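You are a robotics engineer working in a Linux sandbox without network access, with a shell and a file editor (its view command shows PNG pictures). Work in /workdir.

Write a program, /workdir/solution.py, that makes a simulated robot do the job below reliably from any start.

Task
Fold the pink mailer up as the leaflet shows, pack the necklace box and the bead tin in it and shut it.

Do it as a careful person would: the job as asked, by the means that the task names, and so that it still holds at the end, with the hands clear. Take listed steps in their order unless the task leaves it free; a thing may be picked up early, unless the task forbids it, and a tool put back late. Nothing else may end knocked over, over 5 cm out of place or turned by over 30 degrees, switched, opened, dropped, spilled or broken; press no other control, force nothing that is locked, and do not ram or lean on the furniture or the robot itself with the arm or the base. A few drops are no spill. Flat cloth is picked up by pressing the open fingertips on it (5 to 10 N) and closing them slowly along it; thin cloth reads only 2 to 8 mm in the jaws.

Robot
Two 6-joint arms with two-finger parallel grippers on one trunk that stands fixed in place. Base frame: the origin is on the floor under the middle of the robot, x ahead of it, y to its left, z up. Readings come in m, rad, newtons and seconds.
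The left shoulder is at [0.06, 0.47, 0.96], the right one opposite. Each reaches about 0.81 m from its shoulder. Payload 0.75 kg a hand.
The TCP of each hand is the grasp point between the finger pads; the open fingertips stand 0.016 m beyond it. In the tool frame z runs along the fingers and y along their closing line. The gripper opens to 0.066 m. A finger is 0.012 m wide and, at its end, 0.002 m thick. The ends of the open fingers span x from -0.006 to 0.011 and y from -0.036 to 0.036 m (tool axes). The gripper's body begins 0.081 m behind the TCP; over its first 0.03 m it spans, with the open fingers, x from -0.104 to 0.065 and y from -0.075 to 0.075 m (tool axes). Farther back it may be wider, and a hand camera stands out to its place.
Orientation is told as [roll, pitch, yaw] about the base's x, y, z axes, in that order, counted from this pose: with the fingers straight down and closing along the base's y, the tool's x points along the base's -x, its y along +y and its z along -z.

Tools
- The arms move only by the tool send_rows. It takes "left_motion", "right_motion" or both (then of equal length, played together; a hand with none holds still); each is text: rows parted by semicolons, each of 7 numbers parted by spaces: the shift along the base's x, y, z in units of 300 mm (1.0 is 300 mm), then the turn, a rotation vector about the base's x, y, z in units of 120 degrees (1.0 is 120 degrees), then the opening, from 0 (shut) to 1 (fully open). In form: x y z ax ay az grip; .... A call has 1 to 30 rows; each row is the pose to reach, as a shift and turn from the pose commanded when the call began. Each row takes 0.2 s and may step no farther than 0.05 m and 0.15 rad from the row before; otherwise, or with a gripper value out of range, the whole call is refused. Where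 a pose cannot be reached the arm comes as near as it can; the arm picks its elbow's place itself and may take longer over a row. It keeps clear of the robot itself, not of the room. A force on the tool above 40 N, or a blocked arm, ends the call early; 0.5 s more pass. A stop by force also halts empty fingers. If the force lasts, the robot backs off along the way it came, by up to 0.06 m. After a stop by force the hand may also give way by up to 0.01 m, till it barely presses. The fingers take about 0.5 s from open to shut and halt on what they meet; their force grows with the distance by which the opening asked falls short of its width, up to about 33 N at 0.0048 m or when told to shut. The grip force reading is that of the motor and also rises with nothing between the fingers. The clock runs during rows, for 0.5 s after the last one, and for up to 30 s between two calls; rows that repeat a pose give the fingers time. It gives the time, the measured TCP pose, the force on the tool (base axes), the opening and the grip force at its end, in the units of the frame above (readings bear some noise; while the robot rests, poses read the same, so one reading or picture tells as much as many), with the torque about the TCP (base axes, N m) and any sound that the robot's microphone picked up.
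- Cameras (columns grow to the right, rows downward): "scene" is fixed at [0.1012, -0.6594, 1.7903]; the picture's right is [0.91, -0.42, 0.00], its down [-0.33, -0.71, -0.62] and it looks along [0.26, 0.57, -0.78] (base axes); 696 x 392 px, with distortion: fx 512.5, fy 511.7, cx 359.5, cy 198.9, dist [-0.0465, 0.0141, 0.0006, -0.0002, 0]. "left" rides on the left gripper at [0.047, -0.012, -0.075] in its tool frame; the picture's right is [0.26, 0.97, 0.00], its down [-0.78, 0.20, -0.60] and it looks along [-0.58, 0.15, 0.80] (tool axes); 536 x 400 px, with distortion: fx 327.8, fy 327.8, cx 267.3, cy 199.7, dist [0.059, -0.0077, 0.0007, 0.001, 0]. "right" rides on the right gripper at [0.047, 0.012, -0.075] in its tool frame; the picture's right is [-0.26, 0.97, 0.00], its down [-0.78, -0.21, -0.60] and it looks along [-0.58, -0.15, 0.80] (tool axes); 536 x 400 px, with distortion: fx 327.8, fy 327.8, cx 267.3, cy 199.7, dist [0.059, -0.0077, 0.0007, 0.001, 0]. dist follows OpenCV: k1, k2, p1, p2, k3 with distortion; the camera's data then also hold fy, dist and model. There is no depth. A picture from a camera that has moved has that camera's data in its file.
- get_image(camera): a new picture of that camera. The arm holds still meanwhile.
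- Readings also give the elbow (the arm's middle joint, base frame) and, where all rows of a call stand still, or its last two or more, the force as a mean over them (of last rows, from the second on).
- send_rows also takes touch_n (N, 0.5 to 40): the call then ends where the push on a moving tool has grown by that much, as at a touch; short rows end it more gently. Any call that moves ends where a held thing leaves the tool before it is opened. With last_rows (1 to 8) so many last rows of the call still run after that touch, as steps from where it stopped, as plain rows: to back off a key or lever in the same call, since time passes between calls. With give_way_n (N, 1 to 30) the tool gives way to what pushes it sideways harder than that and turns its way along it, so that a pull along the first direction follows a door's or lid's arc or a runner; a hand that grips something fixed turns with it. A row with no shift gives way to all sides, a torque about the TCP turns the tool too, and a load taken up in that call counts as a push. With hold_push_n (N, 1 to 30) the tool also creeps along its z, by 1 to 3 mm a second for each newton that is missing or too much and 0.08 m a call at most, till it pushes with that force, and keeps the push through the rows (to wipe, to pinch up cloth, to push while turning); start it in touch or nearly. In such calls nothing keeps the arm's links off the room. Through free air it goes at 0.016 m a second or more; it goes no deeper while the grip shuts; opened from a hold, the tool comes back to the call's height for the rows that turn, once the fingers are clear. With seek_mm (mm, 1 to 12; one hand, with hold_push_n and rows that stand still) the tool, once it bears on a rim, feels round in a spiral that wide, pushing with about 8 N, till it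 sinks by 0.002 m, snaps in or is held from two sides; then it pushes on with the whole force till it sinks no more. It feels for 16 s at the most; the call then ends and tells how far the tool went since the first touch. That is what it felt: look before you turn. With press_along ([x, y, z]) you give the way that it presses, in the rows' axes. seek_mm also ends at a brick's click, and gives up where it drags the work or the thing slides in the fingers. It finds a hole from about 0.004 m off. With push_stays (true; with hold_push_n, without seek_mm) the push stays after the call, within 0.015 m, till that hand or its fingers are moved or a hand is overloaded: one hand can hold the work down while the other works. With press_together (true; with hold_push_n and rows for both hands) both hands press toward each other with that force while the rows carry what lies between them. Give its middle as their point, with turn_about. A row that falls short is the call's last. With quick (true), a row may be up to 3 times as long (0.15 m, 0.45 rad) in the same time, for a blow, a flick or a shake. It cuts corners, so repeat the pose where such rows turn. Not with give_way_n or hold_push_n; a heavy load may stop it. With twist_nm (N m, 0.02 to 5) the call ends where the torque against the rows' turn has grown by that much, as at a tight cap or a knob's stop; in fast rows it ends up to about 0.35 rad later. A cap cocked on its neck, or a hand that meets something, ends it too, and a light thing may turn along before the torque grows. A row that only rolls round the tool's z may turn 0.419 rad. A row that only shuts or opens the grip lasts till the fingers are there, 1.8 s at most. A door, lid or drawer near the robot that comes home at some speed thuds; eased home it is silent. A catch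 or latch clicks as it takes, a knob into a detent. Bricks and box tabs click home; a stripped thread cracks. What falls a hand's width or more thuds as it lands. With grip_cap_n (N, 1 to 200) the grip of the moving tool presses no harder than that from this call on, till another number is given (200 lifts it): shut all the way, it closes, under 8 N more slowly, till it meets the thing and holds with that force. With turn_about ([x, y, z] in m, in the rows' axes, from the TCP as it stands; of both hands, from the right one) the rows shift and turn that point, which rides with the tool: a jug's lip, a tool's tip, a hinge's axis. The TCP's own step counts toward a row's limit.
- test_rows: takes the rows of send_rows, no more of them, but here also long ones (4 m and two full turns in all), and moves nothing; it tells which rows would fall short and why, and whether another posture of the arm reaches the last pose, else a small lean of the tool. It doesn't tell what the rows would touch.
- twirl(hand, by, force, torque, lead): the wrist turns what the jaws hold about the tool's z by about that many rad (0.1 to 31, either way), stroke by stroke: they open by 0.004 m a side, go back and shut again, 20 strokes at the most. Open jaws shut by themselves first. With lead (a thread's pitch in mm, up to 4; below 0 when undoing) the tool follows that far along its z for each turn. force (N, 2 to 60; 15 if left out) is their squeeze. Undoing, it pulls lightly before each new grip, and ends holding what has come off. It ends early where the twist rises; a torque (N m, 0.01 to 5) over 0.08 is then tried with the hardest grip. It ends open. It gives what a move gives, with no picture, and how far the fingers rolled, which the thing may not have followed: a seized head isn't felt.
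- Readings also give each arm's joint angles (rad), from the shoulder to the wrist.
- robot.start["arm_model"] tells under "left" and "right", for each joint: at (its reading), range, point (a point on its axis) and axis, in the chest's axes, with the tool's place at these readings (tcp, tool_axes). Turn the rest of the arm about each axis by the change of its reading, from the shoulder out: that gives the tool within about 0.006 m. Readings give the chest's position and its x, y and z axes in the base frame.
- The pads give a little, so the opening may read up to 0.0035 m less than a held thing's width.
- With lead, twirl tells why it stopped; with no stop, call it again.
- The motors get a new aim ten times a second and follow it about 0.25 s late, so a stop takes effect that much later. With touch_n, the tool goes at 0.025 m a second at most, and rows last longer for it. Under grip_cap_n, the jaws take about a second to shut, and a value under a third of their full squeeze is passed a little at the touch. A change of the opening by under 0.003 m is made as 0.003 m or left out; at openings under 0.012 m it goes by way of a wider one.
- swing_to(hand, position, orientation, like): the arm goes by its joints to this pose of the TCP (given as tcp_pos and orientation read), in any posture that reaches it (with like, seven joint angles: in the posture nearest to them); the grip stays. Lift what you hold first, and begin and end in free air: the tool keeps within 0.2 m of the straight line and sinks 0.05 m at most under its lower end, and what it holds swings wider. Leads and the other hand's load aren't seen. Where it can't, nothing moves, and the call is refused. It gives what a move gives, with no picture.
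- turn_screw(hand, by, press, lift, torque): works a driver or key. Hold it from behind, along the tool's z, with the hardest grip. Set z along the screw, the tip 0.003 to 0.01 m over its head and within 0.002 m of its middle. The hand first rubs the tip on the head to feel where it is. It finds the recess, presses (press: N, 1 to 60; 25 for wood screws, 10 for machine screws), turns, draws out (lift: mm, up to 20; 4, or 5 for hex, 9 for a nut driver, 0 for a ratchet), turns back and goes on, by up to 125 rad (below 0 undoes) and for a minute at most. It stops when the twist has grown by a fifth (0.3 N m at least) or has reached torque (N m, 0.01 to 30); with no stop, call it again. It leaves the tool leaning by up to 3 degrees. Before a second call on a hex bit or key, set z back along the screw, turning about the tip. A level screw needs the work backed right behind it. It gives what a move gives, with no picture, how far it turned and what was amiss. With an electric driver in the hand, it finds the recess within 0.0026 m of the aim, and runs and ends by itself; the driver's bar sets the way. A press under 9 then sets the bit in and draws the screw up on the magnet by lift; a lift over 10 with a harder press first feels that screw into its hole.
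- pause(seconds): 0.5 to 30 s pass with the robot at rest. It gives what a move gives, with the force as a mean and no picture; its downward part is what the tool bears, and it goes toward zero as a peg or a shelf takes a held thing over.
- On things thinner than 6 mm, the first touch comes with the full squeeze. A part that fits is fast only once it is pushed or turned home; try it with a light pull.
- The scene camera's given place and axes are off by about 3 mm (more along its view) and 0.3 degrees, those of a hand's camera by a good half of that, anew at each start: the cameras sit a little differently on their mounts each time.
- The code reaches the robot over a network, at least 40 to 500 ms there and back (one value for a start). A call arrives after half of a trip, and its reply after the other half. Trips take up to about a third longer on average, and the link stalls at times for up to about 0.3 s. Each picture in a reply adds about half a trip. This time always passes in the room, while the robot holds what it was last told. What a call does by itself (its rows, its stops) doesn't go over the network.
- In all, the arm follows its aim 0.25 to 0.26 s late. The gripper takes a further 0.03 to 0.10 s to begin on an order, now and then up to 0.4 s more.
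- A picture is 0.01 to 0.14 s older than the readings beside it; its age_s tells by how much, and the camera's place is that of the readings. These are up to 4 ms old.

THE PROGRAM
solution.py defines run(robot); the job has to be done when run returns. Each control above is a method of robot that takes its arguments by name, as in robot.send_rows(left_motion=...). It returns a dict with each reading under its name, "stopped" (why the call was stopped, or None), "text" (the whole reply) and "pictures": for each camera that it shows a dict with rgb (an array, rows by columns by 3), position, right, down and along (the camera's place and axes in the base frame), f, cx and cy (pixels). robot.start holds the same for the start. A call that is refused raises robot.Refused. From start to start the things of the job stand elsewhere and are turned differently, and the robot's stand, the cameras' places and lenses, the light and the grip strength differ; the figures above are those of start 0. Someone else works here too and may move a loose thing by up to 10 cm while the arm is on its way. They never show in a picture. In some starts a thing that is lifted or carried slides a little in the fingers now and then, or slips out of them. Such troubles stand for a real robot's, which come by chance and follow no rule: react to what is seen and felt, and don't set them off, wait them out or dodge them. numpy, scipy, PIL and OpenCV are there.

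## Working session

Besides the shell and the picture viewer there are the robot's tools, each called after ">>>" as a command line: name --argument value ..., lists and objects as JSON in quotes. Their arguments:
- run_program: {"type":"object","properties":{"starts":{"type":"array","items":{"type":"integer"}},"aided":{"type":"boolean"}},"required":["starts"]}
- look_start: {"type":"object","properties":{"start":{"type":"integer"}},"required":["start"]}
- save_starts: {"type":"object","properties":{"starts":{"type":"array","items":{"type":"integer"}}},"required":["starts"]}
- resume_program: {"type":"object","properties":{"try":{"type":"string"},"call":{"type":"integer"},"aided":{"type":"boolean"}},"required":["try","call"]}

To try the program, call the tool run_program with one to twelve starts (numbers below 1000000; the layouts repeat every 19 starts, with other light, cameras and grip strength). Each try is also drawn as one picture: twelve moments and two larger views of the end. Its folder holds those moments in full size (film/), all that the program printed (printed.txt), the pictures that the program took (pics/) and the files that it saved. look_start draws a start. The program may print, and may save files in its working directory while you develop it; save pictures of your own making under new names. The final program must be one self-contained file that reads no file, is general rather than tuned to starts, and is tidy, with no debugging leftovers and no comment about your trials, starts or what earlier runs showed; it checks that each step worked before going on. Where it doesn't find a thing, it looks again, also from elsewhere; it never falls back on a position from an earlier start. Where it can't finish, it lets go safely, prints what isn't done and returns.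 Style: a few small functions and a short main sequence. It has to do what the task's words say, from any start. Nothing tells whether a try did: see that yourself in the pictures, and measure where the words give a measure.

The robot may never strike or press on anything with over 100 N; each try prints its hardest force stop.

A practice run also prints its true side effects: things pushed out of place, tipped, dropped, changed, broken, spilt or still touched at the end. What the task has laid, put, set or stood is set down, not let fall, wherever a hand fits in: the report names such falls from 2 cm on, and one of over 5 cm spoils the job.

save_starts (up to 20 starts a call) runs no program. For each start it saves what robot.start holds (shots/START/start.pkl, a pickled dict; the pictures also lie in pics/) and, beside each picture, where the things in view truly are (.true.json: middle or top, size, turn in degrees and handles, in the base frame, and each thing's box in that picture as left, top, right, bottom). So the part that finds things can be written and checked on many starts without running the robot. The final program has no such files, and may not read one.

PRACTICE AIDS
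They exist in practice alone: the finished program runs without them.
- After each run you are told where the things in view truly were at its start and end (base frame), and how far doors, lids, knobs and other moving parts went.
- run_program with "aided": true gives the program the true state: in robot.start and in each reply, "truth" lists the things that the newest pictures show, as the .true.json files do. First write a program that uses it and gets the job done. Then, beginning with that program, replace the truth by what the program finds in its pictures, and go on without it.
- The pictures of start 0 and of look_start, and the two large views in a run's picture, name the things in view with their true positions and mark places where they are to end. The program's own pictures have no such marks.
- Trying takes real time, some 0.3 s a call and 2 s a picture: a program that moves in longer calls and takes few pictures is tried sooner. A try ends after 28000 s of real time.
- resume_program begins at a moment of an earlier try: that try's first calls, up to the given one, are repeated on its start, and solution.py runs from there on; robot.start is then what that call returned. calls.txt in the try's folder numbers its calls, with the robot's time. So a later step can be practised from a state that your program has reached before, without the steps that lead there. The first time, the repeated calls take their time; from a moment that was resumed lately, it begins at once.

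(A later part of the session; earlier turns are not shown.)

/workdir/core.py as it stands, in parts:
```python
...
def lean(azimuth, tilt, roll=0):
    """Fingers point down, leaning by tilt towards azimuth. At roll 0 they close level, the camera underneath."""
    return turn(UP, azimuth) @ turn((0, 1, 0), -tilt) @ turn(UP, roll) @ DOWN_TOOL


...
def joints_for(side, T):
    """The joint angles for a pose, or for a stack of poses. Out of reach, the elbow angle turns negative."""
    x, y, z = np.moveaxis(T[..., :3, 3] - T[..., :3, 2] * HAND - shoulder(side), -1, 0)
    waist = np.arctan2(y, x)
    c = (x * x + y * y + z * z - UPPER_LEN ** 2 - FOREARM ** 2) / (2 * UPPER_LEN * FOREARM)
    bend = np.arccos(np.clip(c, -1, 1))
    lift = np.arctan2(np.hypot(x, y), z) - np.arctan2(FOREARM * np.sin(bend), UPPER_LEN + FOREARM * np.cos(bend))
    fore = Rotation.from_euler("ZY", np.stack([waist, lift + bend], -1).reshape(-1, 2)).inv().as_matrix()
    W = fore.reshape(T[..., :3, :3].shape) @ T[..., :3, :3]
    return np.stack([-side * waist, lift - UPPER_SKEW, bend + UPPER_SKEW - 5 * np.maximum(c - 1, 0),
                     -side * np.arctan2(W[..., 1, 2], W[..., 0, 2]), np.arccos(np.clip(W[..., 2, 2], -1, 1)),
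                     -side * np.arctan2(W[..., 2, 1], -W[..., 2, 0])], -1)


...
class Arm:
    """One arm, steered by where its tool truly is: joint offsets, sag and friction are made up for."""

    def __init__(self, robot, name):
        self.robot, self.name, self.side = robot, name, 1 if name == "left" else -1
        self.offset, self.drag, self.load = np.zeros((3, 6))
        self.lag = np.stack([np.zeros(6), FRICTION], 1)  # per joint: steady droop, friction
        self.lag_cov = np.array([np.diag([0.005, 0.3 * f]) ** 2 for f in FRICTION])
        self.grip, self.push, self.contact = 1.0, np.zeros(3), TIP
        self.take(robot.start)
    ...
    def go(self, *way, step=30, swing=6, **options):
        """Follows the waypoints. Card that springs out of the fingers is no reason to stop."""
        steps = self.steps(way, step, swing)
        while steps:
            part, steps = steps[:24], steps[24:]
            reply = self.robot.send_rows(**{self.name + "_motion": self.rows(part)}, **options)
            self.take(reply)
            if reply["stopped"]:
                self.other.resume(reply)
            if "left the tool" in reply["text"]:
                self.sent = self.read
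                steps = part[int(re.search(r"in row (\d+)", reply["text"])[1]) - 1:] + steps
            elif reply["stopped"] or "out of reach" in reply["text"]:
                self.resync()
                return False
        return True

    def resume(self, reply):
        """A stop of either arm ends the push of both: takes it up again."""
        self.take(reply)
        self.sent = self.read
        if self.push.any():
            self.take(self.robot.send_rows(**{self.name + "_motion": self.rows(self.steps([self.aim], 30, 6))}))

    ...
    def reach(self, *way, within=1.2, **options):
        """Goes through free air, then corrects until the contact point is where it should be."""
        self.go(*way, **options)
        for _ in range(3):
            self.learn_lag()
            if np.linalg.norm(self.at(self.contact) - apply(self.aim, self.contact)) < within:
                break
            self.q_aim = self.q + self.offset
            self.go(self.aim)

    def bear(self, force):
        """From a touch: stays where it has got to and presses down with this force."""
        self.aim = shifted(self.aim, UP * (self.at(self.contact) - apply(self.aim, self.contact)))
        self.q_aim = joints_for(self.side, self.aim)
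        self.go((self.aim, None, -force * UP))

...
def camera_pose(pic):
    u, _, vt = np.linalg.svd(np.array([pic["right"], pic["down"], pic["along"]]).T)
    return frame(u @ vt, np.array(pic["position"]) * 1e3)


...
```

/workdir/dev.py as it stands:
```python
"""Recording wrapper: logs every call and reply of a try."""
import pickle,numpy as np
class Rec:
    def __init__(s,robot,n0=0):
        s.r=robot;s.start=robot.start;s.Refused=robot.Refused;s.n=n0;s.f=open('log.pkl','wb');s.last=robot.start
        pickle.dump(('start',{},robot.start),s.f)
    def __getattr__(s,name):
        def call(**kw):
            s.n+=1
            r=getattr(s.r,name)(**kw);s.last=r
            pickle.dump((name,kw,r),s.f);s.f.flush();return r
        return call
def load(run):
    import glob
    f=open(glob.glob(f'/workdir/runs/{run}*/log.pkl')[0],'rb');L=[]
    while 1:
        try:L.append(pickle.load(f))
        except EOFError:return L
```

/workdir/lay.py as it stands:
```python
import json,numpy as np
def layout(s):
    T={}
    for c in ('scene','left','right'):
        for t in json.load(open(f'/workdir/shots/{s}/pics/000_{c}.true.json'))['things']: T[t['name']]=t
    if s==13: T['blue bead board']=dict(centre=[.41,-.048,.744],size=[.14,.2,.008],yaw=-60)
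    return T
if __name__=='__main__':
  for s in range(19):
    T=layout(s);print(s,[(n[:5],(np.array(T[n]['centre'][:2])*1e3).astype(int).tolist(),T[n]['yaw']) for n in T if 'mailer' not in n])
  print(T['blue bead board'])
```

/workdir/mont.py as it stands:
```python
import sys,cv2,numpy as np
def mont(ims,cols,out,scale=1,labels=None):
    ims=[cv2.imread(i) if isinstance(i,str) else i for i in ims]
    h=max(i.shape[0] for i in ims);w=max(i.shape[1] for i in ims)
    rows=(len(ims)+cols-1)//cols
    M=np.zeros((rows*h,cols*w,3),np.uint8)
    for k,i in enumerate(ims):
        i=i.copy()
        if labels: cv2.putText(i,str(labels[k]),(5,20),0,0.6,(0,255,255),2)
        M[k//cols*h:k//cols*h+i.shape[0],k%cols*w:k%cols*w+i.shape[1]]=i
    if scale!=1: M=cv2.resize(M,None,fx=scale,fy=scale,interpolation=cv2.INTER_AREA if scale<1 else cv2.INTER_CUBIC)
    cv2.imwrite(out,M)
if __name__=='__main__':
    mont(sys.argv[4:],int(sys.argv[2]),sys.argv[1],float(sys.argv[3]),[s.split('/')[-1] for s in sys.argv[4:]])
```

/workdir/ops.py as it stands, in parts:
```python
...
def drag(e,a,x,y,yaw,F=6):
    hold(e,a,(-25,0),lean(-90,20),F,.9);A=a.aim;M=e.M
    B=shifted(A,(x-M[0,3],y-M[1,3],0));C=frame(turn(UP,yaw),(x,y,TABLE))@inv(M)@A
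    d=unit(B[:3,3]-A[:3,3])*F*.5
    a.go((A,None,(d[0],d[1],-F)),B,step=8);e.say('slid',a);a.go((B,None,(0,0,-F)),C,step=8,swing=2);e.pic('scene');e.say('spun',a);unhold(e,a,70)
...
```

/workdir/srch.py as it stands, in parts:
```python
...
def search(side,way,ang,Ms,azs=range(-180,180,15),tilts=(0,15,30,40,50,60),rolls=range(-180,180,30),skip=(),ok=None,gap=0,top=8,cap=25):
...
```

View /workdir/v/a.png

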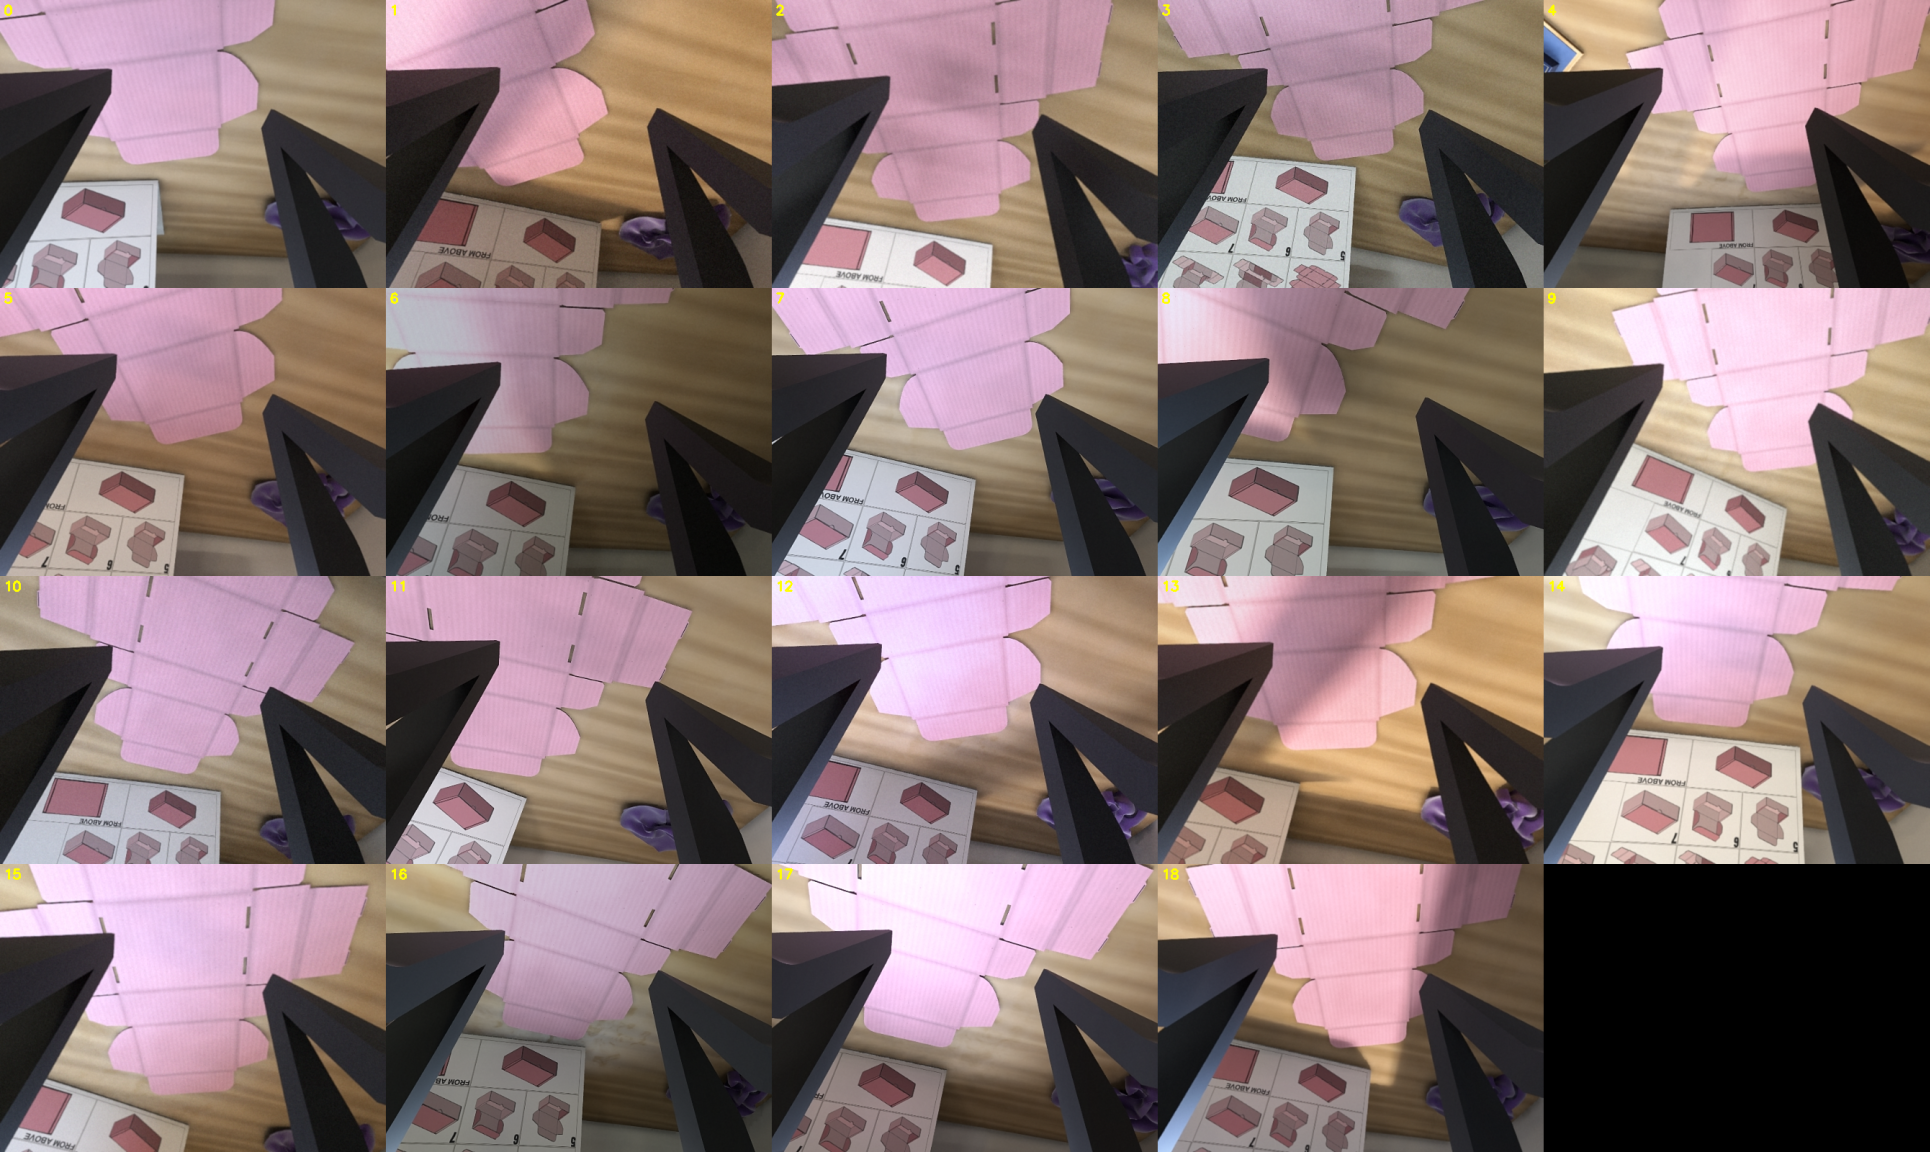

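```bash
cd /workdir; python - <<'E'
import pickle,numpy as np,json
from lay import layout
np.set_printoptions(precision=3,suppress=True,linewidth=200)
for s in range(19):
    d=pickle.load(open(f'shots/{s}/start.pkl','rb'));T=layout(s)
    c=d['pictures']['left']
    print(s,T['pink mailer']['foot_top_z'],T['pink mailer']['size'],T['necklace box']['size'],T['bead tin']['size'],d['chest position'],d['left_tcp_pos'],d['right_tcp_pos'],round(c['f']),c['rgb'].shape[:2])
print(d.keys());print([j['range'] for j in d['arm_model']['left']['joints']] if 'joints' in d['arm_model']['left'] else d['arm_model']['left']);print({k:v for k,v in c.items() if k!='rgb'})
import dev,glob
m=9
for r in sorted(glob.glob('runs/0[45]*'))[::2]:
    try: L=dev.load(r[5:8])
    except Exception: continue
    for n,kw,x in L:
        if 'stretched' in x.get('text',''): print(r,[l[:170] for l in x['text'].split('\n') if 'stretched' in l])
        for h in('left','right'):
            if h+'_joint angles' in x: m=min(m,x[h+'_joint angles'][3])
print(m)
E
cat top.py
```

```text
0 [0.74, 0.743] [0.196, 0.123, 0.003] [0.05, 0.095, 0.02] [0.052, 0.052, 0.018] [-0.0001, 0.0001, 0.9601] [0.4217, 0.2715, 0.9708] [0.3453, -0.6946, 1.046] 328 (400, 536)
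1 [0.74, 0.743] [0.196, 0.123, 0.003] [0.05, 0.095, 0.02] [0.052, 0.052, 0.018] [-0.0001, 0.0001, 0.9599] [0.442, 0.3692, 0.9713] [0.34, -0.0905, 0.9879] 328 (400, 536)
2 [0.74, 0.743] [0.196, 0.123, 0.003] [0.05, 0.095, 0.02] [0.052, 0.052, 0.018] [0.0001, -0.0001, 0.9598] [0.3269, 0.1349, 0.9879] [0.3279, -0.1302, 1.0219] 328 (400, 536)
3 [0.74, 0.743] [0.196, 0.123, 0.003] [0.05, 0.095, 0.02] [0.052, 0.052, 0.018] [-0.0001, 0.0, 0.96] [0.3583, 0.3052, 1.0594] [0.2785, -0.0721, 1.0515] 328 (400, 536)
4 [0.74, 0.743] [0.196, 0.123, 0.003] [0.05, 0.095, 0.02] [0.052, 0.052, 0.018] [0.0, -0.0, 0.96] [0.2726, 0.0986, 1.0674] [0.3228, -0.144, 1.0603] 328 (400, 536)
5 [0.74, 0.743] [0.196, 0.123, 0.003] [0.05, 0.095, 0.02] [0.052, 0.052, 0.018] [0.0, 0.0002, 0.9599] [0.4294, 0.2848, 1.0114] [0.3457, -0.0639, 1.0139] 328 (400, 536)
6 [0.74, 0.743] [0.196, 0.123, 0.003] [0.05, 0.095, 0.02] [0.052, 0.052, 0.018] [0.0002, 0.0, 0.96] [0.4148, 0.2817, 0.9922] [0.2785, -0.0771, 1.0736] 328 (400, 536)
7 [0.74, 0.743] [0.196, 0.123, 0.003] [0.05, 0.095, 0.02] [0.052, 0.052, 0.018] [-0.0, -0.0001, 0.96] [0.3976, 0.2562, 1.0335] [0.2737, -0.093, 1.0534] 328 (400, 536)
8 [0.74, 0.743] [0.196, 0.123, 0.003] [0.05, 0.095, 0.02] [0.052, 0.052, 0.018] [0.0001, -0.0, 0.9602] [0.4321, 0.2921, 0.9799] [0.3252, -0.1389, 1.0261] 328 (400, 536)
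9 [0.74, 0.743] [0.196, 0.123, 0.003] [0.05, 0.095, 0.02] [0.052, 0.052, 0.018] [-0.0, 0.0001, 0.96] [0.3066, 0.1772, 1.0618] [0.3385, -0.0975, 1.0163] 328 (400, 536)
10 [0.74, 0.743] [0.196, 0.123, 0.003] [0.05, 0.095, 0.02] [0.052, 0.052, 0.018] [-0.0001, -0.0001, 0.96] [0.2812, 0.0679, 1.0415] [0.3096, -0.1708, 1.0551] 328 (400, 536)
11 [0.74, 0.743] [0.196, 0.123, 0.003] [0.05, 0.095, 0.02] [0.052, 0.052, 0.018] [0.0001, 0.0, 0.96] [0.3781, 0.3611, 0.9926] [0.3477, -0.0518, 1.0205] 328 (400, 536)
12 [0.74, 0.743] [0.196, 0.123, 0.003] [0.05, 0.095, 0.02] [0.052, 0.052, 0.018] [-0.0, -0.0001, 0.96] [0.3986, 0.2428, 1.0173] [0.3376, -0.0998, 1.0142] 328 (400, 536)
13 [0.74, 0.743] [0.196, 0.123, 0.003] [0.05, 0.095, 0.02] [0.052, 0.052, 0.018] [0.0, 0.0001, 0.9599] [0.3945, 0.358, 0.9839] [0.2874, -0.0161, 1.0586] 328 (400, 536)
14 [0.74, 0.743] [0.196, 0.123, 0.003] [0.05, 0.095, 0.02] [0.052, 0.052, 0.018] [-0.0001, 0.0001, 0.9598] [0.4087, 0.2674, 1.0034] [0.3329, -0.1166, 1.0032] 328 (400, 536)
15 [0.74, 0.743] [0.196, 0.123, 0.003] [0.05, 0.095, 0.02] [0.052, 0.052, 0.018] [-0.0001, 0.0, 0.9599] [0.3829, 0.2618, 0.9779] [0.3732, -0.6533, 1.0389] 328 (400, 536)
16 [0.74, 0.743] [0.196, 0.123, 0.003] [0.05, 0.095, 0.02] [0.052, 0.052, 0.018] [-0.0, -0.0, 0.9601] [0.3454, 0.0722, 1.0181] [0.3047, -0.1802, 1.0745] 328 (400, 536)
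17 [0.74, 0.743] [0.196, 0.123, 0.003] [0.05, 0.095, 0.02] [0.052, 0.052, 0.018] [0.0001, -0.0, 0.9601] [0.3707, 0.2835, 0.9844] [0.2804, -0.0644, 0.9447] 328 (400, 536)
18 [0.74, 0.743] [0.196, 0.123, 0.003] [0.05, 0.095, 0.02] [0.052, 0.052, 0.018] [-0.0001, -0.0002, 0.96] [0.3119, 0.1674, 1.0479] [0.3254, -0.1369, 1.0363] 328 (400, 536)
dict_keys(['stopped', 'text', 'time', 'left_tcp_pos', 'left_orientation', 'left_wrist_force', 'left_ft_torque', 'left_finger_gap', 'left_gripper_force', 'left_joint angles', 'left_elbow', 'right_tcp_pos', 'right_orientation', 'right_wrist_force', 'right_ft_torque', 'right_finger_gap', 'right_gripper_force', 'right_joint angles', 'right_elbow', 'chest position', 'chest axes', 'pictures', 'arm_model'])
{'at': [0.8765, 0.13055, 0.0, 1.44758, 0.00035, 1.58528, 0.87319], 'range': [[-3.05433, 3.05433], [-1.81514, 1.22173], [0.0, 0.0], [0.03491, 3.10669], [-3.05433, 3.05433], [-1.8326, 2.19911], [-3.05433, 3.05433]], 'point': [[0.06, 0.47, -0.048], [0.06, 0.47, 0.0], [0.06, 0.47, 0.0], [0.1228, 0.3946, 0.2897], [0.2507, 0.2409, 0.2882], [0.3147, 0.1641, 0.2875], [0.3132, 0.1658, 0.1828]], 'axis': [[0.0, 0.0, -1.0], [0.7685, 0.6398, 0.0], [0.0, 0.0, 0.0], [0.7685, 0.6398, 0.0], [-0.6398, 0.7685, 0.0073], [0.7685, 0.6398, -0.0004], [0.0143, -0.0165, 0.9998]], 'slides': [False, False, False, False, False, False, False], 'tcp': [0.3119, 0.1674, 0.0878], 'tool_axes': [[-0.9999, 0.0025, 0.0135], [0.0027, 0.9999, 0.0164], [-0.0135, 0.0165, -0.9998]]}
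{'position': array([0.266, 0.153, 1.125]), 'right': array([-0.253,  0.967,  0.019]), 'down': array([0.784, 0.194, 0.589]), 'along': array([ 0.566,  0.164, -0.808]), 'f': 327.8, 'cx': 267.3, 'cy': 199.7, 'fy': 327.8, 'dist': array([ 0.059, -0.008,  0.001,  0.001,  0.   ]), 'model': 'radial', 'age_s': 0.045}
runs/048_start10 ['right hand out of reach, approached as far as the arm can: row 23 (row 23: the arm is stretched; short by 0.006 m and 0.087 rad)']
runs/054_start10 ['left hand out of reach, approached as far as the arm can: row 9 (row 9: the arm is stretched; short by 0.009 m and 0.035 rad)']
0.199
from rect import *
from mont import mont
out=[]
for s in range(19):
    d=pickle.load(open(f'shots/{s}/start.pkl','rb'));cam=d['pictures']['scene']
    x,y=np.meshgrid(np.arange(.95,.1,-.0028),np.arange(.65,-.5,-.0028),indexing='ij')
    p=proj(cam,np.stack([x,y,0*x+.742],-1)).astype('f4');im=cv2.remap(cam['rgb'][...,::-1].copy(),p[...,0],p[...,1],cv2.INTER_LINEAR)
    f=lambda x,y:(int((.65-y)/.0028),int((.95-x)/.0028))
    for x in (.2,.4,.6,.8): cv2.line(im,f(x,.65),f(x,-.5),(0,255,0))
    for y in (.4,.2,0,-.2): cv2.line(im,f(.1,y),f(.95,y),(0,255,0) if y else (0,0,255))
    cv2.circle(im,f(.06,-.47),int(.7/.0028),(255,0,0))
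    T={}
    for c in ('scene','left','right'):
        for t in json.load(open(f'shots/{s}/pics/000_{c}.true.json'))['things']: T[t['name']]=t
    for n in('blue bead board','necklace box','bead tin'):
        if n in T:
            t=T[n];b=cv2.boxPoints((t['centre'][:2],t['size'][:2],t['yaw']));cv2.polylines(im,[np.array([f(*q) for q in b])],True,(0,255,255))
    out.append(im)
mont(out,5,'v/a.png',1,list(range(19)))
```

```bash
cd /workdir; python top.py
```

```text
(no output)
```

View /workdir/v/a.png

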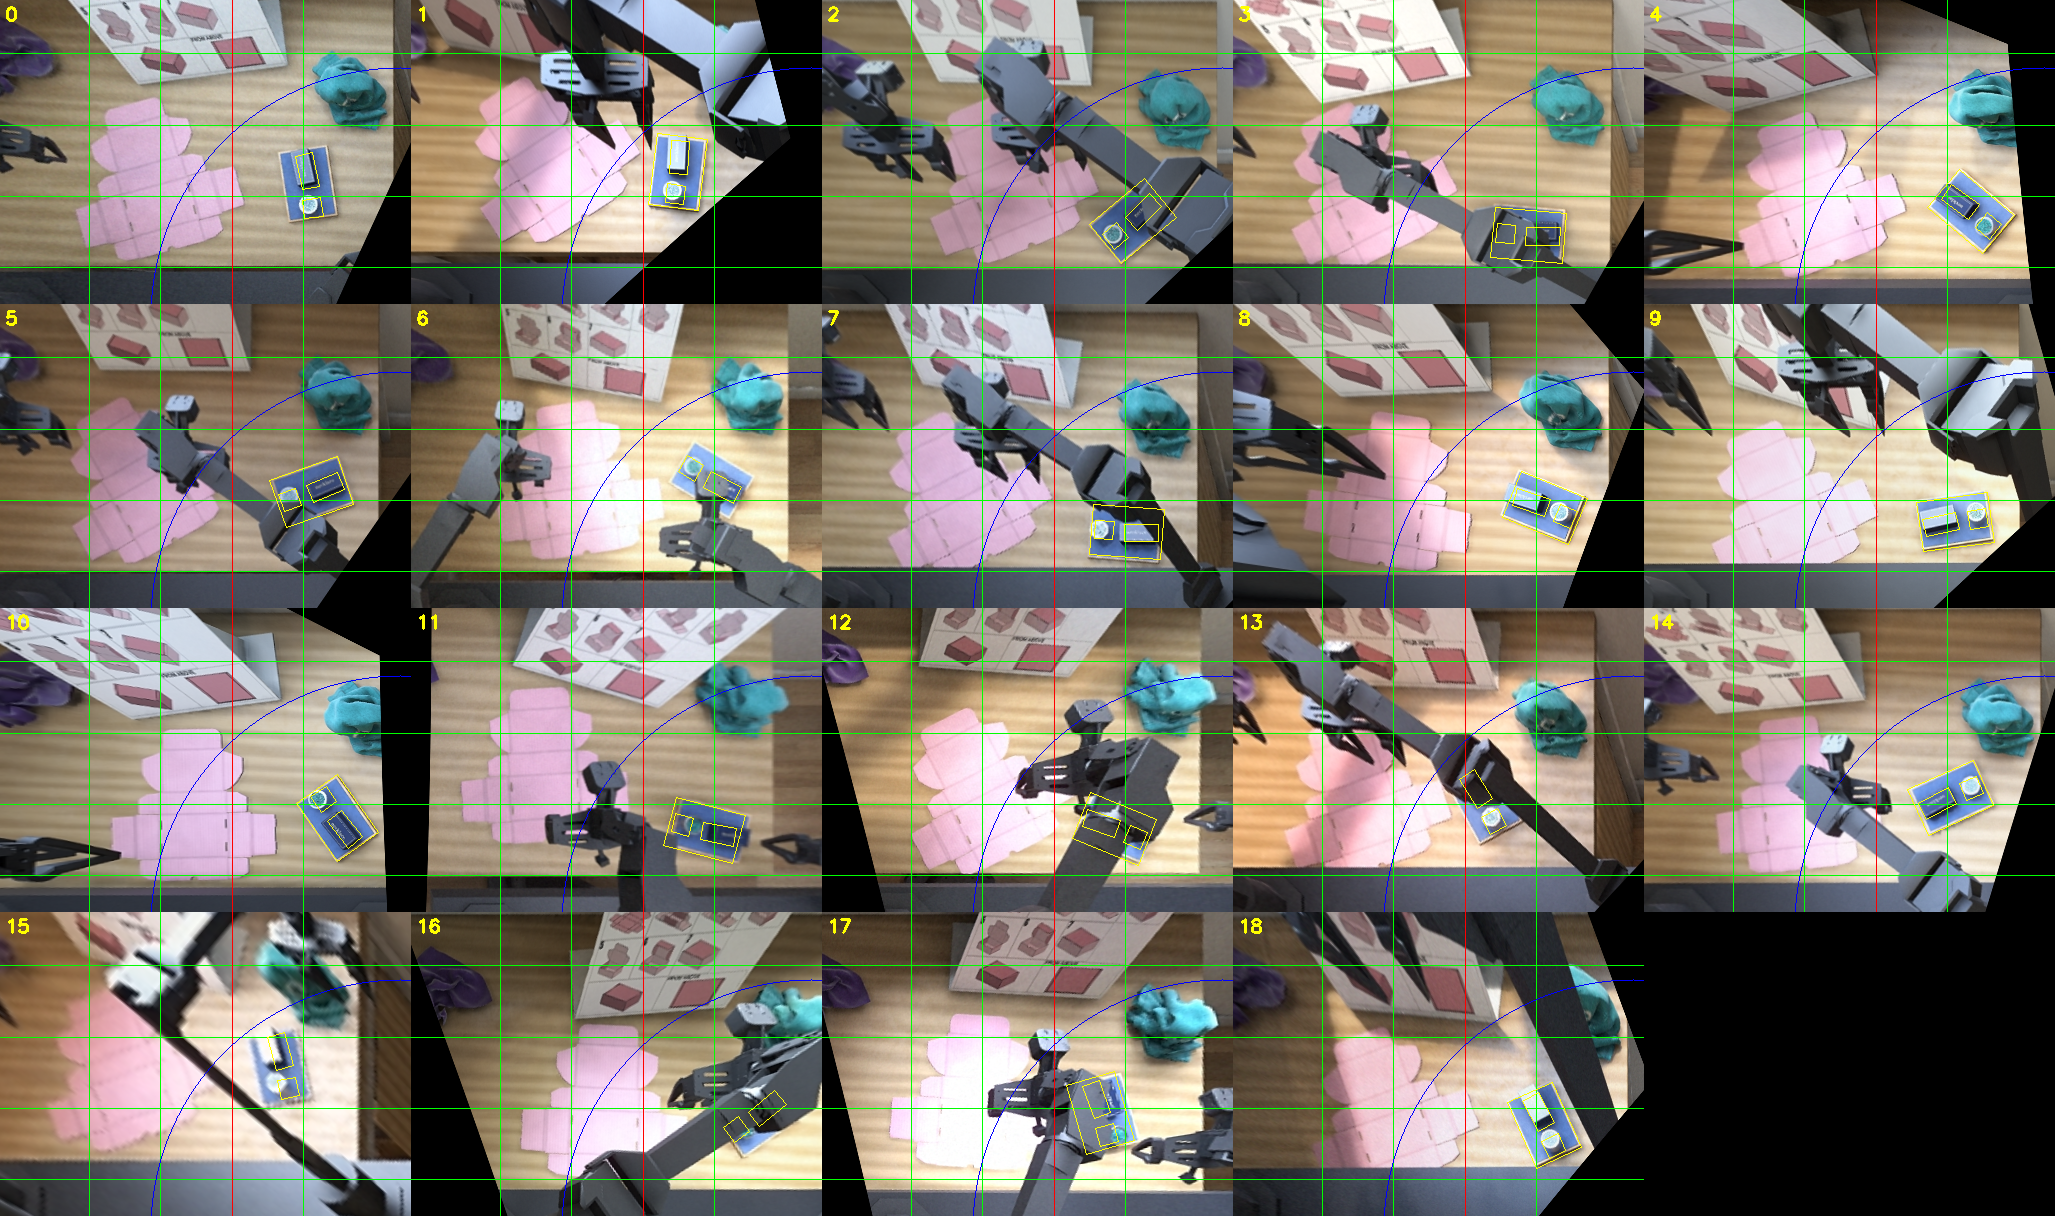

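```bash
mkdir -p /workdir/src && cd /workdir/src && cat > p1_arm.py <<'E'
"""Folds a roll-end mailer from its flat blank, packs the necklace box and the bead tin, and shuts it.

Lengths are in mm and forces in N. Joint angles are in rad, all other angles in degrees.
"""
import re
from itertools import product

import cv2
import numpy as np
from scipy.spatial.transform import Rotation


class Unfinished(Exception):
    """A step could not be done."""


# ------------------------------------------------------------------ geometry

TABLE = 740.0
ALONG, ACROSS, UP = np.eye(3)
DOWN_TOOL = np.diag([-1.0, 1.0, -1.0])


def unit(v):
    return np.asarray(v, float) / np.linalg.norm(v)


def rot(vec):
    return cv2.Rodrigues(np.asarray(vec, float))[0]


def turn(axis, deg):
    return rot(np.radians(deg) * unit(axis))


def turn_between(A, B):
    return Rotation.from_matrix(B[:3, :3] @ A[:3, :3].T).as_rotvec()


def frame(R=np.eye(3), p=(0, 0, 0)):
    T = np.zeros(R.shape[:-2] + (4, 4))
    T[..., :3, :3], T[..., :3, 3], T[..., 3, 3] = R, p, 1
    return T


def on_table(x, y, yaw, height=0):
    return frame(turn(UP, yaw), (x, y, TABLE + height))


def inv(T):
    return np.linalg.inv(T)


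def apply(T, P):
    """Moves points by a pose, or by each of a stack of poses."""
    P = np.asarray(P, float)
    return P @ np.swapaxes(T[..., :3, :3], -1, -2) + (T[..., :3, 3] if P.ndim == 1 else T[..., None, :3, 3])


def shifted(T, by):
    return frame(p=by) @ T


def backed(T, by):
    return T @ frame(p=(0, 0, -by))


def blend(A, B, t):
    return frame(rot(t * turn_between(A, B)) @ A[:3, :3], A[:3, 3] + t * (B[:3, 3] - A[:3, 3]))


def lean(azimuth, tilt, roll=0):
    """Fingers point down, leaning by tilt towards azimuth. At roll 0 they close level, the camera underneath."""
    return turn(UP, azimuth) @ turn(ACROSS, -tilt) @ turn(UP, roll) @ DOWN_TOOL


def placed(R, point, local):
    """The pose of orientation R that puts its point `local` at `point`."""
    return frame(R, np.asarray(point, float) - R @ np.asarray(local, float))


def lattice(low, high, n):
    return np.array(list(product(*np.linspace(low, high, n).T)))


LEANS = np.array([lean(az, tilt, roll - az)
                  for tilt in (12, 24, 34, 44, 54) for az in range(-180, 180, 15) for roll in range(-180, 180, 20)])


# ------------------------------------------------------------------ the arms

UPPER_ARM, FOREARM, HAND, JAWS = np.array([59.6, 0.0, 300.0]), 300.0, 199.8, 66.0
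UPPER_LEN, UPPER_SKEW = np.linalg.norm(UPPER_ARM), np.arctan2(59.6, 300.0)
Q_LOW = np.array([-2.95, -1.75, UPPER_SKEW + 0.25, -2.95, 0.1, -2.9])
Q_HIGH = np.array([2.95, 1.18, 3.0, 2.95, 2.1, 2.9])
STIFFNESS = np.array([80, 280, 220, 60, 40, 12.0]) * 1e3
FRICTION = np.array([0.0045, 0.011, 0.006, 0.003, 0.002, 0.004])
TIP = np.array([4.0, 0.0, 15.0])
# Behind the fingers the hand is made of boxes (tool frame): rail, two cameras, wrist.
BODY = np.array([[(-35, -75, -105), (22, 75, -81)], [(-105, -23, -140), (-30, 23, -90)],
                 [(30, -26, -100), (65, 26, -68)], [(-32, -35, -230), (32, 35, -100)]])
BODY_CORNERS = np.vstack([lattice(*box, 2) for box in BODY])
# The hands work between the robot's own stand and the back of the table.
STAND_X, STAND_Z, BACK_X, BACK_Z = 180.0, 842.0, 640.0, 1010.0
STAND_EDGE = np.array([(STAND_X, y, STAND_Z) for y in range(-500, 600, 18)])


def fingertip(side, gap=JAWS):
    return TIP + side * gap / 2 * ACROSS


def finger_points(side, gap):
    """Points all over one finger, which thickens towards its root."""
    return np.array([(x, side * (gap / 2 + y), 15 - k) for k in range(0, 91, 15) for c in [min(k, 57)]
                     for x in (-1 - 0.4 * c, 9 + 0.23 * c) for y in (0, 2 + 0.48 * c)])


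def shoulder(side):
    return np.array([60.0, 470.0 * side, 960.0])


def forward(side, q):
    upper = rot(-side * q[0] * UP) @ rot(q[1] * ACROSS)
    fore = upper @ rot(q[2] * ACROSS)
    R = fore @ rot(-side * q[3] * UP) @ rot(q[4] * ACROSS) @ rot(-side * q[5] * UP)
    return frame(R, shoulder(side) + upper @ UPPER_ARM + fore[:, 2] * FOREARM + R[:, 2] * HAND)


def joints_for(side, T):
    """The joint angles for a pose, or for a stack of poses. Out of reach, the elbow angle turns negative."""
    x, y, z = np.moveaxis(T[..., :3, 3] - T[..., :3, 2] * HAND - shoulder(side), -1, 0)
    waist = np.arctan2(y, x)
    c = (x * x + y * y + z * z - UPPER_LEN ** 2 - FOREARM ** 2) / (2 * UPPER_LEN * FOREARM)
    bend = np.arccos(np.clip(c, -1, 1))
    lift = np.arctan2(np.hypot(x, y), z) - np.arctan2(FOREARM * np.sin(bend), UPPER_LEN + FOREARM * np.cos(bend))
    fore = Rotation.from_euler("ZY", np.stack([waist, lift + bend], -1).reshape(-1, 2)).inv().as_matrix()
    W = fore.reshape(T[..., :3, :3].shape) @ T[..., :3, :3]
    return np.stack([-side * waist, lift - UPPER_SKEW, bend + UPPER_SKEW - 5 * np.maximum(c - 1, 0),
                     -side * np.arctan2(W[..., 1, 2], W[..., 0, 2]), np.arccos(np.clip(W[..., 2, 2], -1, 1)),
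                     -side * np.arctan2(W[..., 2, 1], -W[..., 2, 0])], -1)


def slack(q):
    return np.minimum(q - Q_LOW, Q_HIGH - q).min(-1)


def sag(q):
    fore = FOREARM * np.sin(q[1] + q[2])
    return np.array([0, 42e-6 * (UPPER_LEN * np.sin(q[1] + UPPER_SKEW) + fore), 36e-6 * fore, 0, 0, 0])


def tool_axes(T, points):
    return np.moveaxis(apply(inv(T), points).astype(np.float32), -1, 0)


def finger_room(T, points, gap=0):
    """How far the fingers keep from the points."""
    x, y, z = tool_axes(T, points)
    k = np.clip(15 - z, 0, 57)
    return np.max([np.abs(y) - gap / 2 - 2 - 0.46 * k, x - 9 - 0.21 * k, -1 - 0.37 * k - x, z - 15, -81 - z], 0).min(-1)


def body_room(T, points):
    """How far the rest of the hand keeps from the points, the table and the ends of the work space."""
    P = tool_axes(T, np.vstack([points, STAND_EDGE]))
    rooms = [np.max([np.maximum(a - p, p - b) for p, a, b in zip(P, *box.tolist())], 0).min(-1) for box in BODY]
    x, _, z = np.moveaxis(apply(T, BODY_CORNERS), -1, 0)
    walls = np.min([z - TABLE, np.maximum(x - STAND_X, z - STAND_Z), np.maximum(BACK_X - x, z - BACK_Z)], 0)
    return np.min(rooms + [walls.min(-1)], 0)


def clearance(T, points, gap):
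    return np.min([finger_room(T, points, gap), body_room(T, points), T[..., 2, 3] - TABLE - 15], 0)


def short(have, want):
    return np.maximum(0, want - have)


def strain(side, T, points, gap=0):
    """The cost of poses: it grows as the joints near their limits and the hand nears the points."""
    s, b = slack(joints_for(side, T)), body_room(T, points)
    return (300 * short(s, 0.3) ** 2 + 1000 * short(s, 0.05) + short(b, 25) ** 2 / 40 + 5 * short(b, 6)
            + short(finger_room(T, points, gap), 8) ** 2 / 8)


class Arm:
    """One arm, steered by where its tool truly is: joint offsets, sag and friction are made up for."""

    def __init__(self, robot, name):
        self.robot, self.name, self.side = robot, name, 1 if name == "left" else -1
        self.offset, self.drag, self.load = np.zeros((3, 6))
        self.lag = np.stack([np.zeros(6), FRICTION], 1)  # per joint: steady droop, friction
        self.lag_cov = np.array([np.diag([0.005, 0.3 * f]) ** 2 for f in FRICTION])
        self.grip, self.push, self.contact, self.clicks, self.other = 1.0, np.zeros(3), TIP, 0, None
        self.take(robot.start)
        self.resync()
        self.mount = inv(self.read) @ camera_pose(robot.start["pictures"][name])

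    def take(self, reply):
        R = Rotation.from_euler("xyz", reply[self.name + "_orientation"]).as_matrix() @ DOWN_TOOL
        self.read = frame(R, np.array(reply[self.name + "_tcp_pos"]) * 1e3)
        q, fine = np.delete(reply[self.name + "_joint angles"], 2), joints_for(self.side, self.read)
        self.q = (q + fine) / 2 if np.abs(fine - q).max() < 0.01 else q
        self.elbow, self.gap = np.array(reply[self.name + "_elbow"]) * 1e3, reply[self.name + "_finger_gap"] * 1e3

    def resync(self):
        self.sent, self.aim, self.q_aim = self.read, self.pose(), self.q + self.offset

    def set_offset(self, offset):
        self.q_aim = self.q_aim + offset - self.offset
        self.offset, self.aim = offset, forward(self.side, self.q_aim)

    def pose(self):
        return forward(self.side, self.q + self.offset)

    def tip(self):
        return apply(self.pose(), self.contact)

    def parts(self):
        """Clouds of points, each of which fills a convex part of the hand or the forearm."""
        T = self.pose()
        spine = np.linspace(backed(T, HAND)[:3, 3], self.elbow, 8)
        hand = [lattice(*box, 4) for box in BODY] + [finger_points(side, self.gap) for side in (1, -1)]
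        return [apply(T, P) for P in hand] + [(spine[:, None] + lattice([-32] * 3, [32] * 3, 2)).reshape(-1, 3)]

    def command(self, T, push):
        """The pose to ask for, so that the tool gets to T and pushes with that force."""
        q, p = joints_for(self.side, T), apply(T, self.contact)
        J = np.array([apply(forward(self.side, q + 1e-6 * e), self.contact) - p for e in np.eye(6)]) / 1e-6
        load = J @ push / STIFFNESS
        self.drag = np.clip(self.drag + (q + load - self.q_aim - self.load) / 0.0015, -1, 1)
        self.q_aim, self.load, self.aim, self.push = q, load, T, push
        return forward(self.side, q - self.offset - sag(q) + self.lag[:, 0] + self.drag * self.lag[:, 1] + load)

    def commands(self, way, step, swing):
        """Cuts waypoints, each a pose or (pose, grip, push), into pairs of pose and grip."""
        for point in way:
            A, g0, f0 = self.aim, self.grip, self.push
            B, g, f = (point + (None,))[:3] if isinstance(point, tuple) else (point, None, None)
            g, f = g0 if g is None else g, f0 if f is None else np.array(f, float)
            n = max(np.linalg.norm(B[:3, 3] - A[:3, 3]) / step, np.linalg.norm(f - f0) / 3,
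                    np.degrees(np.linalg.norm(turn_between(A, B))) / swing, 1)
            for t in np.linspace(0, 1, int(np.ceil(n - 1e-6)) + 1)[1:]:
                self.grip = g0 + (g - g0) * t
                yield self.command(blend(A, B, t), f0 + (f - f0) * t), self.grip

    def send(self, todo, **options):
        """Takes one call's worth of rows from the list and plays them."""
        start, rows = self.sent, []
        while todo and len(rows) < 30:
            T, grip = todo[0]
            n = max(np.linalg.norm(T[:3, 3] - self.sent[:3, 3]) / 46, np.linalg.norm(turn_between(self.sent, T)) / 0.14)
            self.sent = blend(self.sent, T, 1 / np.ceil(n)) if n > 1 else todo.pop(0)[0]
            rows.append((self.sent, grip))
        numbers = [[*(T[:3, 3] - start[:3, 3]) / 300, *turn_between(start, T) / np.radians(120), g] for T, g in rows]
        text = ";".join(" ".join(f"{x:.5f}" for x in row) for row in numbers)
        reply = self.robot.send_rows(**{self.name + "_motion": text}, **options)
        self.take(reply)
        self.clicks += reply["text"].count("click")
        return reply, rows

    def go(self, *way, step=30, swing=6, **options):
        """Follows the waypoints and tells whether it got through. Card that springs off the fingers is no stop."""
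        todo = list(self.commands(way, step, swing))
        while todo:
            reply, rows = self.send(todo, **options)
            if reply["stopped"]:
                self.other.push_again(reply)
            if "left the tool" in reply["text"]:
                self.sent, row = self.read, re.search(r"in row (\d+)", reply["text"])
                todo[:0] = rows[int(row[1]) - 1 if row else -1:]
            elif reply["stopped"] or "out of reach" in reply["text"]:
                self.resync()
                return False
        return True

    def push_again(self, reply):
        """A stop of either arm ends the push of both: takes it up again."""
        self.take(reply)
        self.sent = self.read
        if self.push.any():
            self.send([(self.command(self.aim, self.push), self.grip)])

    def learn_lag(self):
        miss = np.clip(self.q_aim - self.offset - self.q, -0.02, 0.02)
        for j in np.flatnonzero(np.abs(self.drag) == 1):
            h, P = np.array([1.0, self.drag[j]]), self.lag_cov[j] + np.diag([0.002 ** 2, 0.0003 ** 2])
            gain = P @ h / (h @ P @ h + 0.0015 ** 2)
            self.lag[j] += gain * miss[j]
            self.lag_cov[j] = P - np.outer(gain, h @ P)

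    def reach(self, *way, within=1.2, **options):
        """Goes through free air, then corrects until the contact point is where it should be."""
        through = self.go(*way, **options)
        for _ in range(3 * through):
            self.learn_lag()
            if np.linalg.norm(self.tip() - apply(self.aim, self.contact)) < within:
                break
            self.q_aim = self.q + self.offset
            self.go(self.aim)
        return through

    def bear(self, force):
        """From a touch: stays where it has got to and presses down with this force."""
        self.aim = shifted(self.aim, UP * (self.tip() - apply(self.aim, self.contact)))
        self.q_aim = joints_for(self.side, self.aim)
        self.go((self.aim, None, -force * UP))

    def set_grip(self, grip, **options):
        self.go((self.aim, grip), **options)

    def let_go(self, grip=None, by=70):
        """Ends the push, opens the jaws and draws the fingers straight back."""
        self.go((self.aim, grip, (0, 0, 0)), grip_cap_n=200)
        self.go(backed(self.aim, by), step=15)

    def swing_to(self, T):
        self.sent = self.command(T, np.zeros(3))
        angles = Rotation.from_matrix(self.sent[:3, :3] @ DOWN_TOOL).as_euler("xyz")
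        self.take(self.robot.swing_to(hand=self.name, position=(self.sent[:3, 3] / 1e3).tolist(), orientation=angles.tolist(),
                                      like=np.insert(self.q_aim - self.offset, 2, 0).tolist()))

    def route(self, T, points):
        """The way to a pose, straight in the joints between two raised postures, that keeps best clear of the points."""
        def raised(q):
            A, (back, up) = forward(self.side, q), np.array([(70, 0), (0, 70), (90, 90), (0, 170), (120, 220)]).T
            poses = np.array([shifted(backed(A, b), u * UP) for b, u in zip(back, up)])
            return [q, *np.clip(joints_for(self.side, poses), Q_LOW + (0, 0, 0.3, 0, 0.2, 0), Q_HIGH)]

        def leg(a, b):
            return [forward(self.side, q) for q in np.linspace(a, b, int(np.abs(b - a).max() / 0.09) + 2)[1:]]

        def cost(a, b):
            return (1 + short(clearance(np.array(leg(a, b)), points, self.gap), 50) ** 2 / 20).sum()

        start, goal = self.q_aim, joints_for(self.side, T)
        outs, ins = [(cost(start, q), q) for q in raised(start)], [(cost(q, goal), q) for q in raised(goal)]
        _, a, b = min(((c + cost(a, b) + d, a, b) for c, a in outs for d, b in ins), key=lambda way: way[0])
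        return leg(start, a) + leg(a, b) + leg(b, goal)
E
cat > p2_model.py <<'E'


# ------------------------------------------------------------------ the mailer and the things to pack
# The mailer's frame lies on the table under the middle of its base: u towards the lid, v to the left.

CARD = 2.8
BACK, FRONT, LEFT, RIGHT = 1, -1, 1, -1
WALL, HAND_NAME = {BACK: "back", FRONT: "front"}, {LEFT: "left", RIGHT: "right"}


def part(kind, side):
    return f"{HAND_NAME[side]}_{kind}"


def ear_of(end, side):
    return part(WALL[end] + "_ear", side)


def both_sides(half):
    return half + [(u, -v) for u, v in half[::-1]]


def both_ends(half):
    return half + [(-u, v) for u, v in half[::-1]]


def side_panels(side):
    def mirrored(outline, end=1):
        return [(u * end, v * side) for u, v in outline]

    ear = [(63.5, 95), (63.5, 152), (106, 152), (121.1, 127), (121.2, 95)]
    wing = [(126, 86.7), (129, 98.6), (134.5, 109), (144.2, 118.8), (158.3, 130.6), (178, 141), (217, 141), (236, 86.7)]
    inner = both_ends([(58, 168.2), (55, 229), (44, 229), (43, 231.3), (22, 231.3), (21, 229)])
    rows = [("front_ear", "front", mirrored(ear, FRONT)), ("back_ear", "back", mirrored(ear)),
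            ("outer", "base", mirrored(both_ends([(62.3, 98.4), (62.3, 161.5)]))),
            ("top", part("outer", side), mirrored(both_ends([(58.2, 161.3), (58.2, 168.2)]))),
            ("inner", part("top", side), mirrored(inner)), ("wing", "lid", mirrored(wing))]
    return {part(kind, side): (parent, (0, side), outline) for kind, parent, outline in rows}


# name: (parent, direction away from the crease, outline, which begins on the crease)
PANELS = {
    "base": (None, (1, 0), both_sides([(61.5, 98.4), (-61.5, 98.4)])),
    "front": ("base", (-1, 0), both_sides([(-61.5, 95), (-124, 95), (-124, 11), (-117, 8), (-113.5, 3)])),
    "back": ("base", (1, 0), both_sides([(61.5, 95), (124.3, 95)])),
    "lid": ("back", (1, 0), both_sides([(124.3, 86.7), (244, 86.7)])),
    "flap": ("lid", (1, 0), both_sides([(244, 83), (281, 82), (291, 79), (298, 72), (301, 62)])),
    **side_panels(LEFT), **side_panels(RIGHT),
}
CREASES = list(PANELS)[1:]
SLOTS = [[(a, s * 88.8), (b, s * 88.8), (b, s * 93.8), (a, s * 93.8)] for s in (1, -1) for a, b in ((20, 45), (-45, -20))]
BOX, TIN, BOARD = "necklace box", "bead tin", "board"
SIZE = {BOX: (95, 50, 20), TIN: (52, 52, 18), BOARD: (200, 140, 8)}


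def panel_frames(fold):
    """For each panel, the motion from the flat blank to its folded place."""
    F = {"base": np.eye(4)}
    for name in CREASES:
        parent, (du, dv), outline = PANELS[name]
        hinge = (*outline[0], CARD / 2)
        F[name] = F[parent] @ placed(rot(np.radians(fold.get(name, 0.0)) * np.array([dv, -du, 0])), hinge, hinge)
    return F


def rim_points(outline, step):
    P = np.array(outline, float)
    return np.vstack([np.linspace(a, b, int(np.linalg.norm(b - a) / step) + 1, endpoint=False)
                      for a, b in zip(P, np.roll(P, -1, 0))])


def panel_points(name, step, height=CARD / 2):
    P = np.array(PANELS[name][2], np.float32)
    grid = product(*[np.arange(a, b, step).tolist() for a, b in zip(P.min(0), P.max(0))])
    inside = [g for g in grid if cv2.pointPolygonTest(P, g, False) > 0]
    return np.insert(np.vstack(inside + [rim_points(P, step)]), 2, height, 1)


PANEL_POINTS = {name: panel_points(name, 14) for name in PANELS}


def mailer_points(fold, skip=()):
    return np.vstack([apply(F, PANEL_POINTS[name]) for name, F in panel_frames(fold).items() if name not in skip])


def thing_points(name, T):
    a, b, height = SIZE[name]
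    return apply(T, [(x, y, height) for x, y in lattice((-a / 2, -b / 2), (a / 2, b / 2), a // 25 + 2)])


def strip_fold(side, outer, top):
    """The three panels of a side wall; the narrow top and the inner wall bend alike."""
    return {part("outer", side): outer, part("top", side): top, part("inner", side): top}
E
```

```text
(no output)
```

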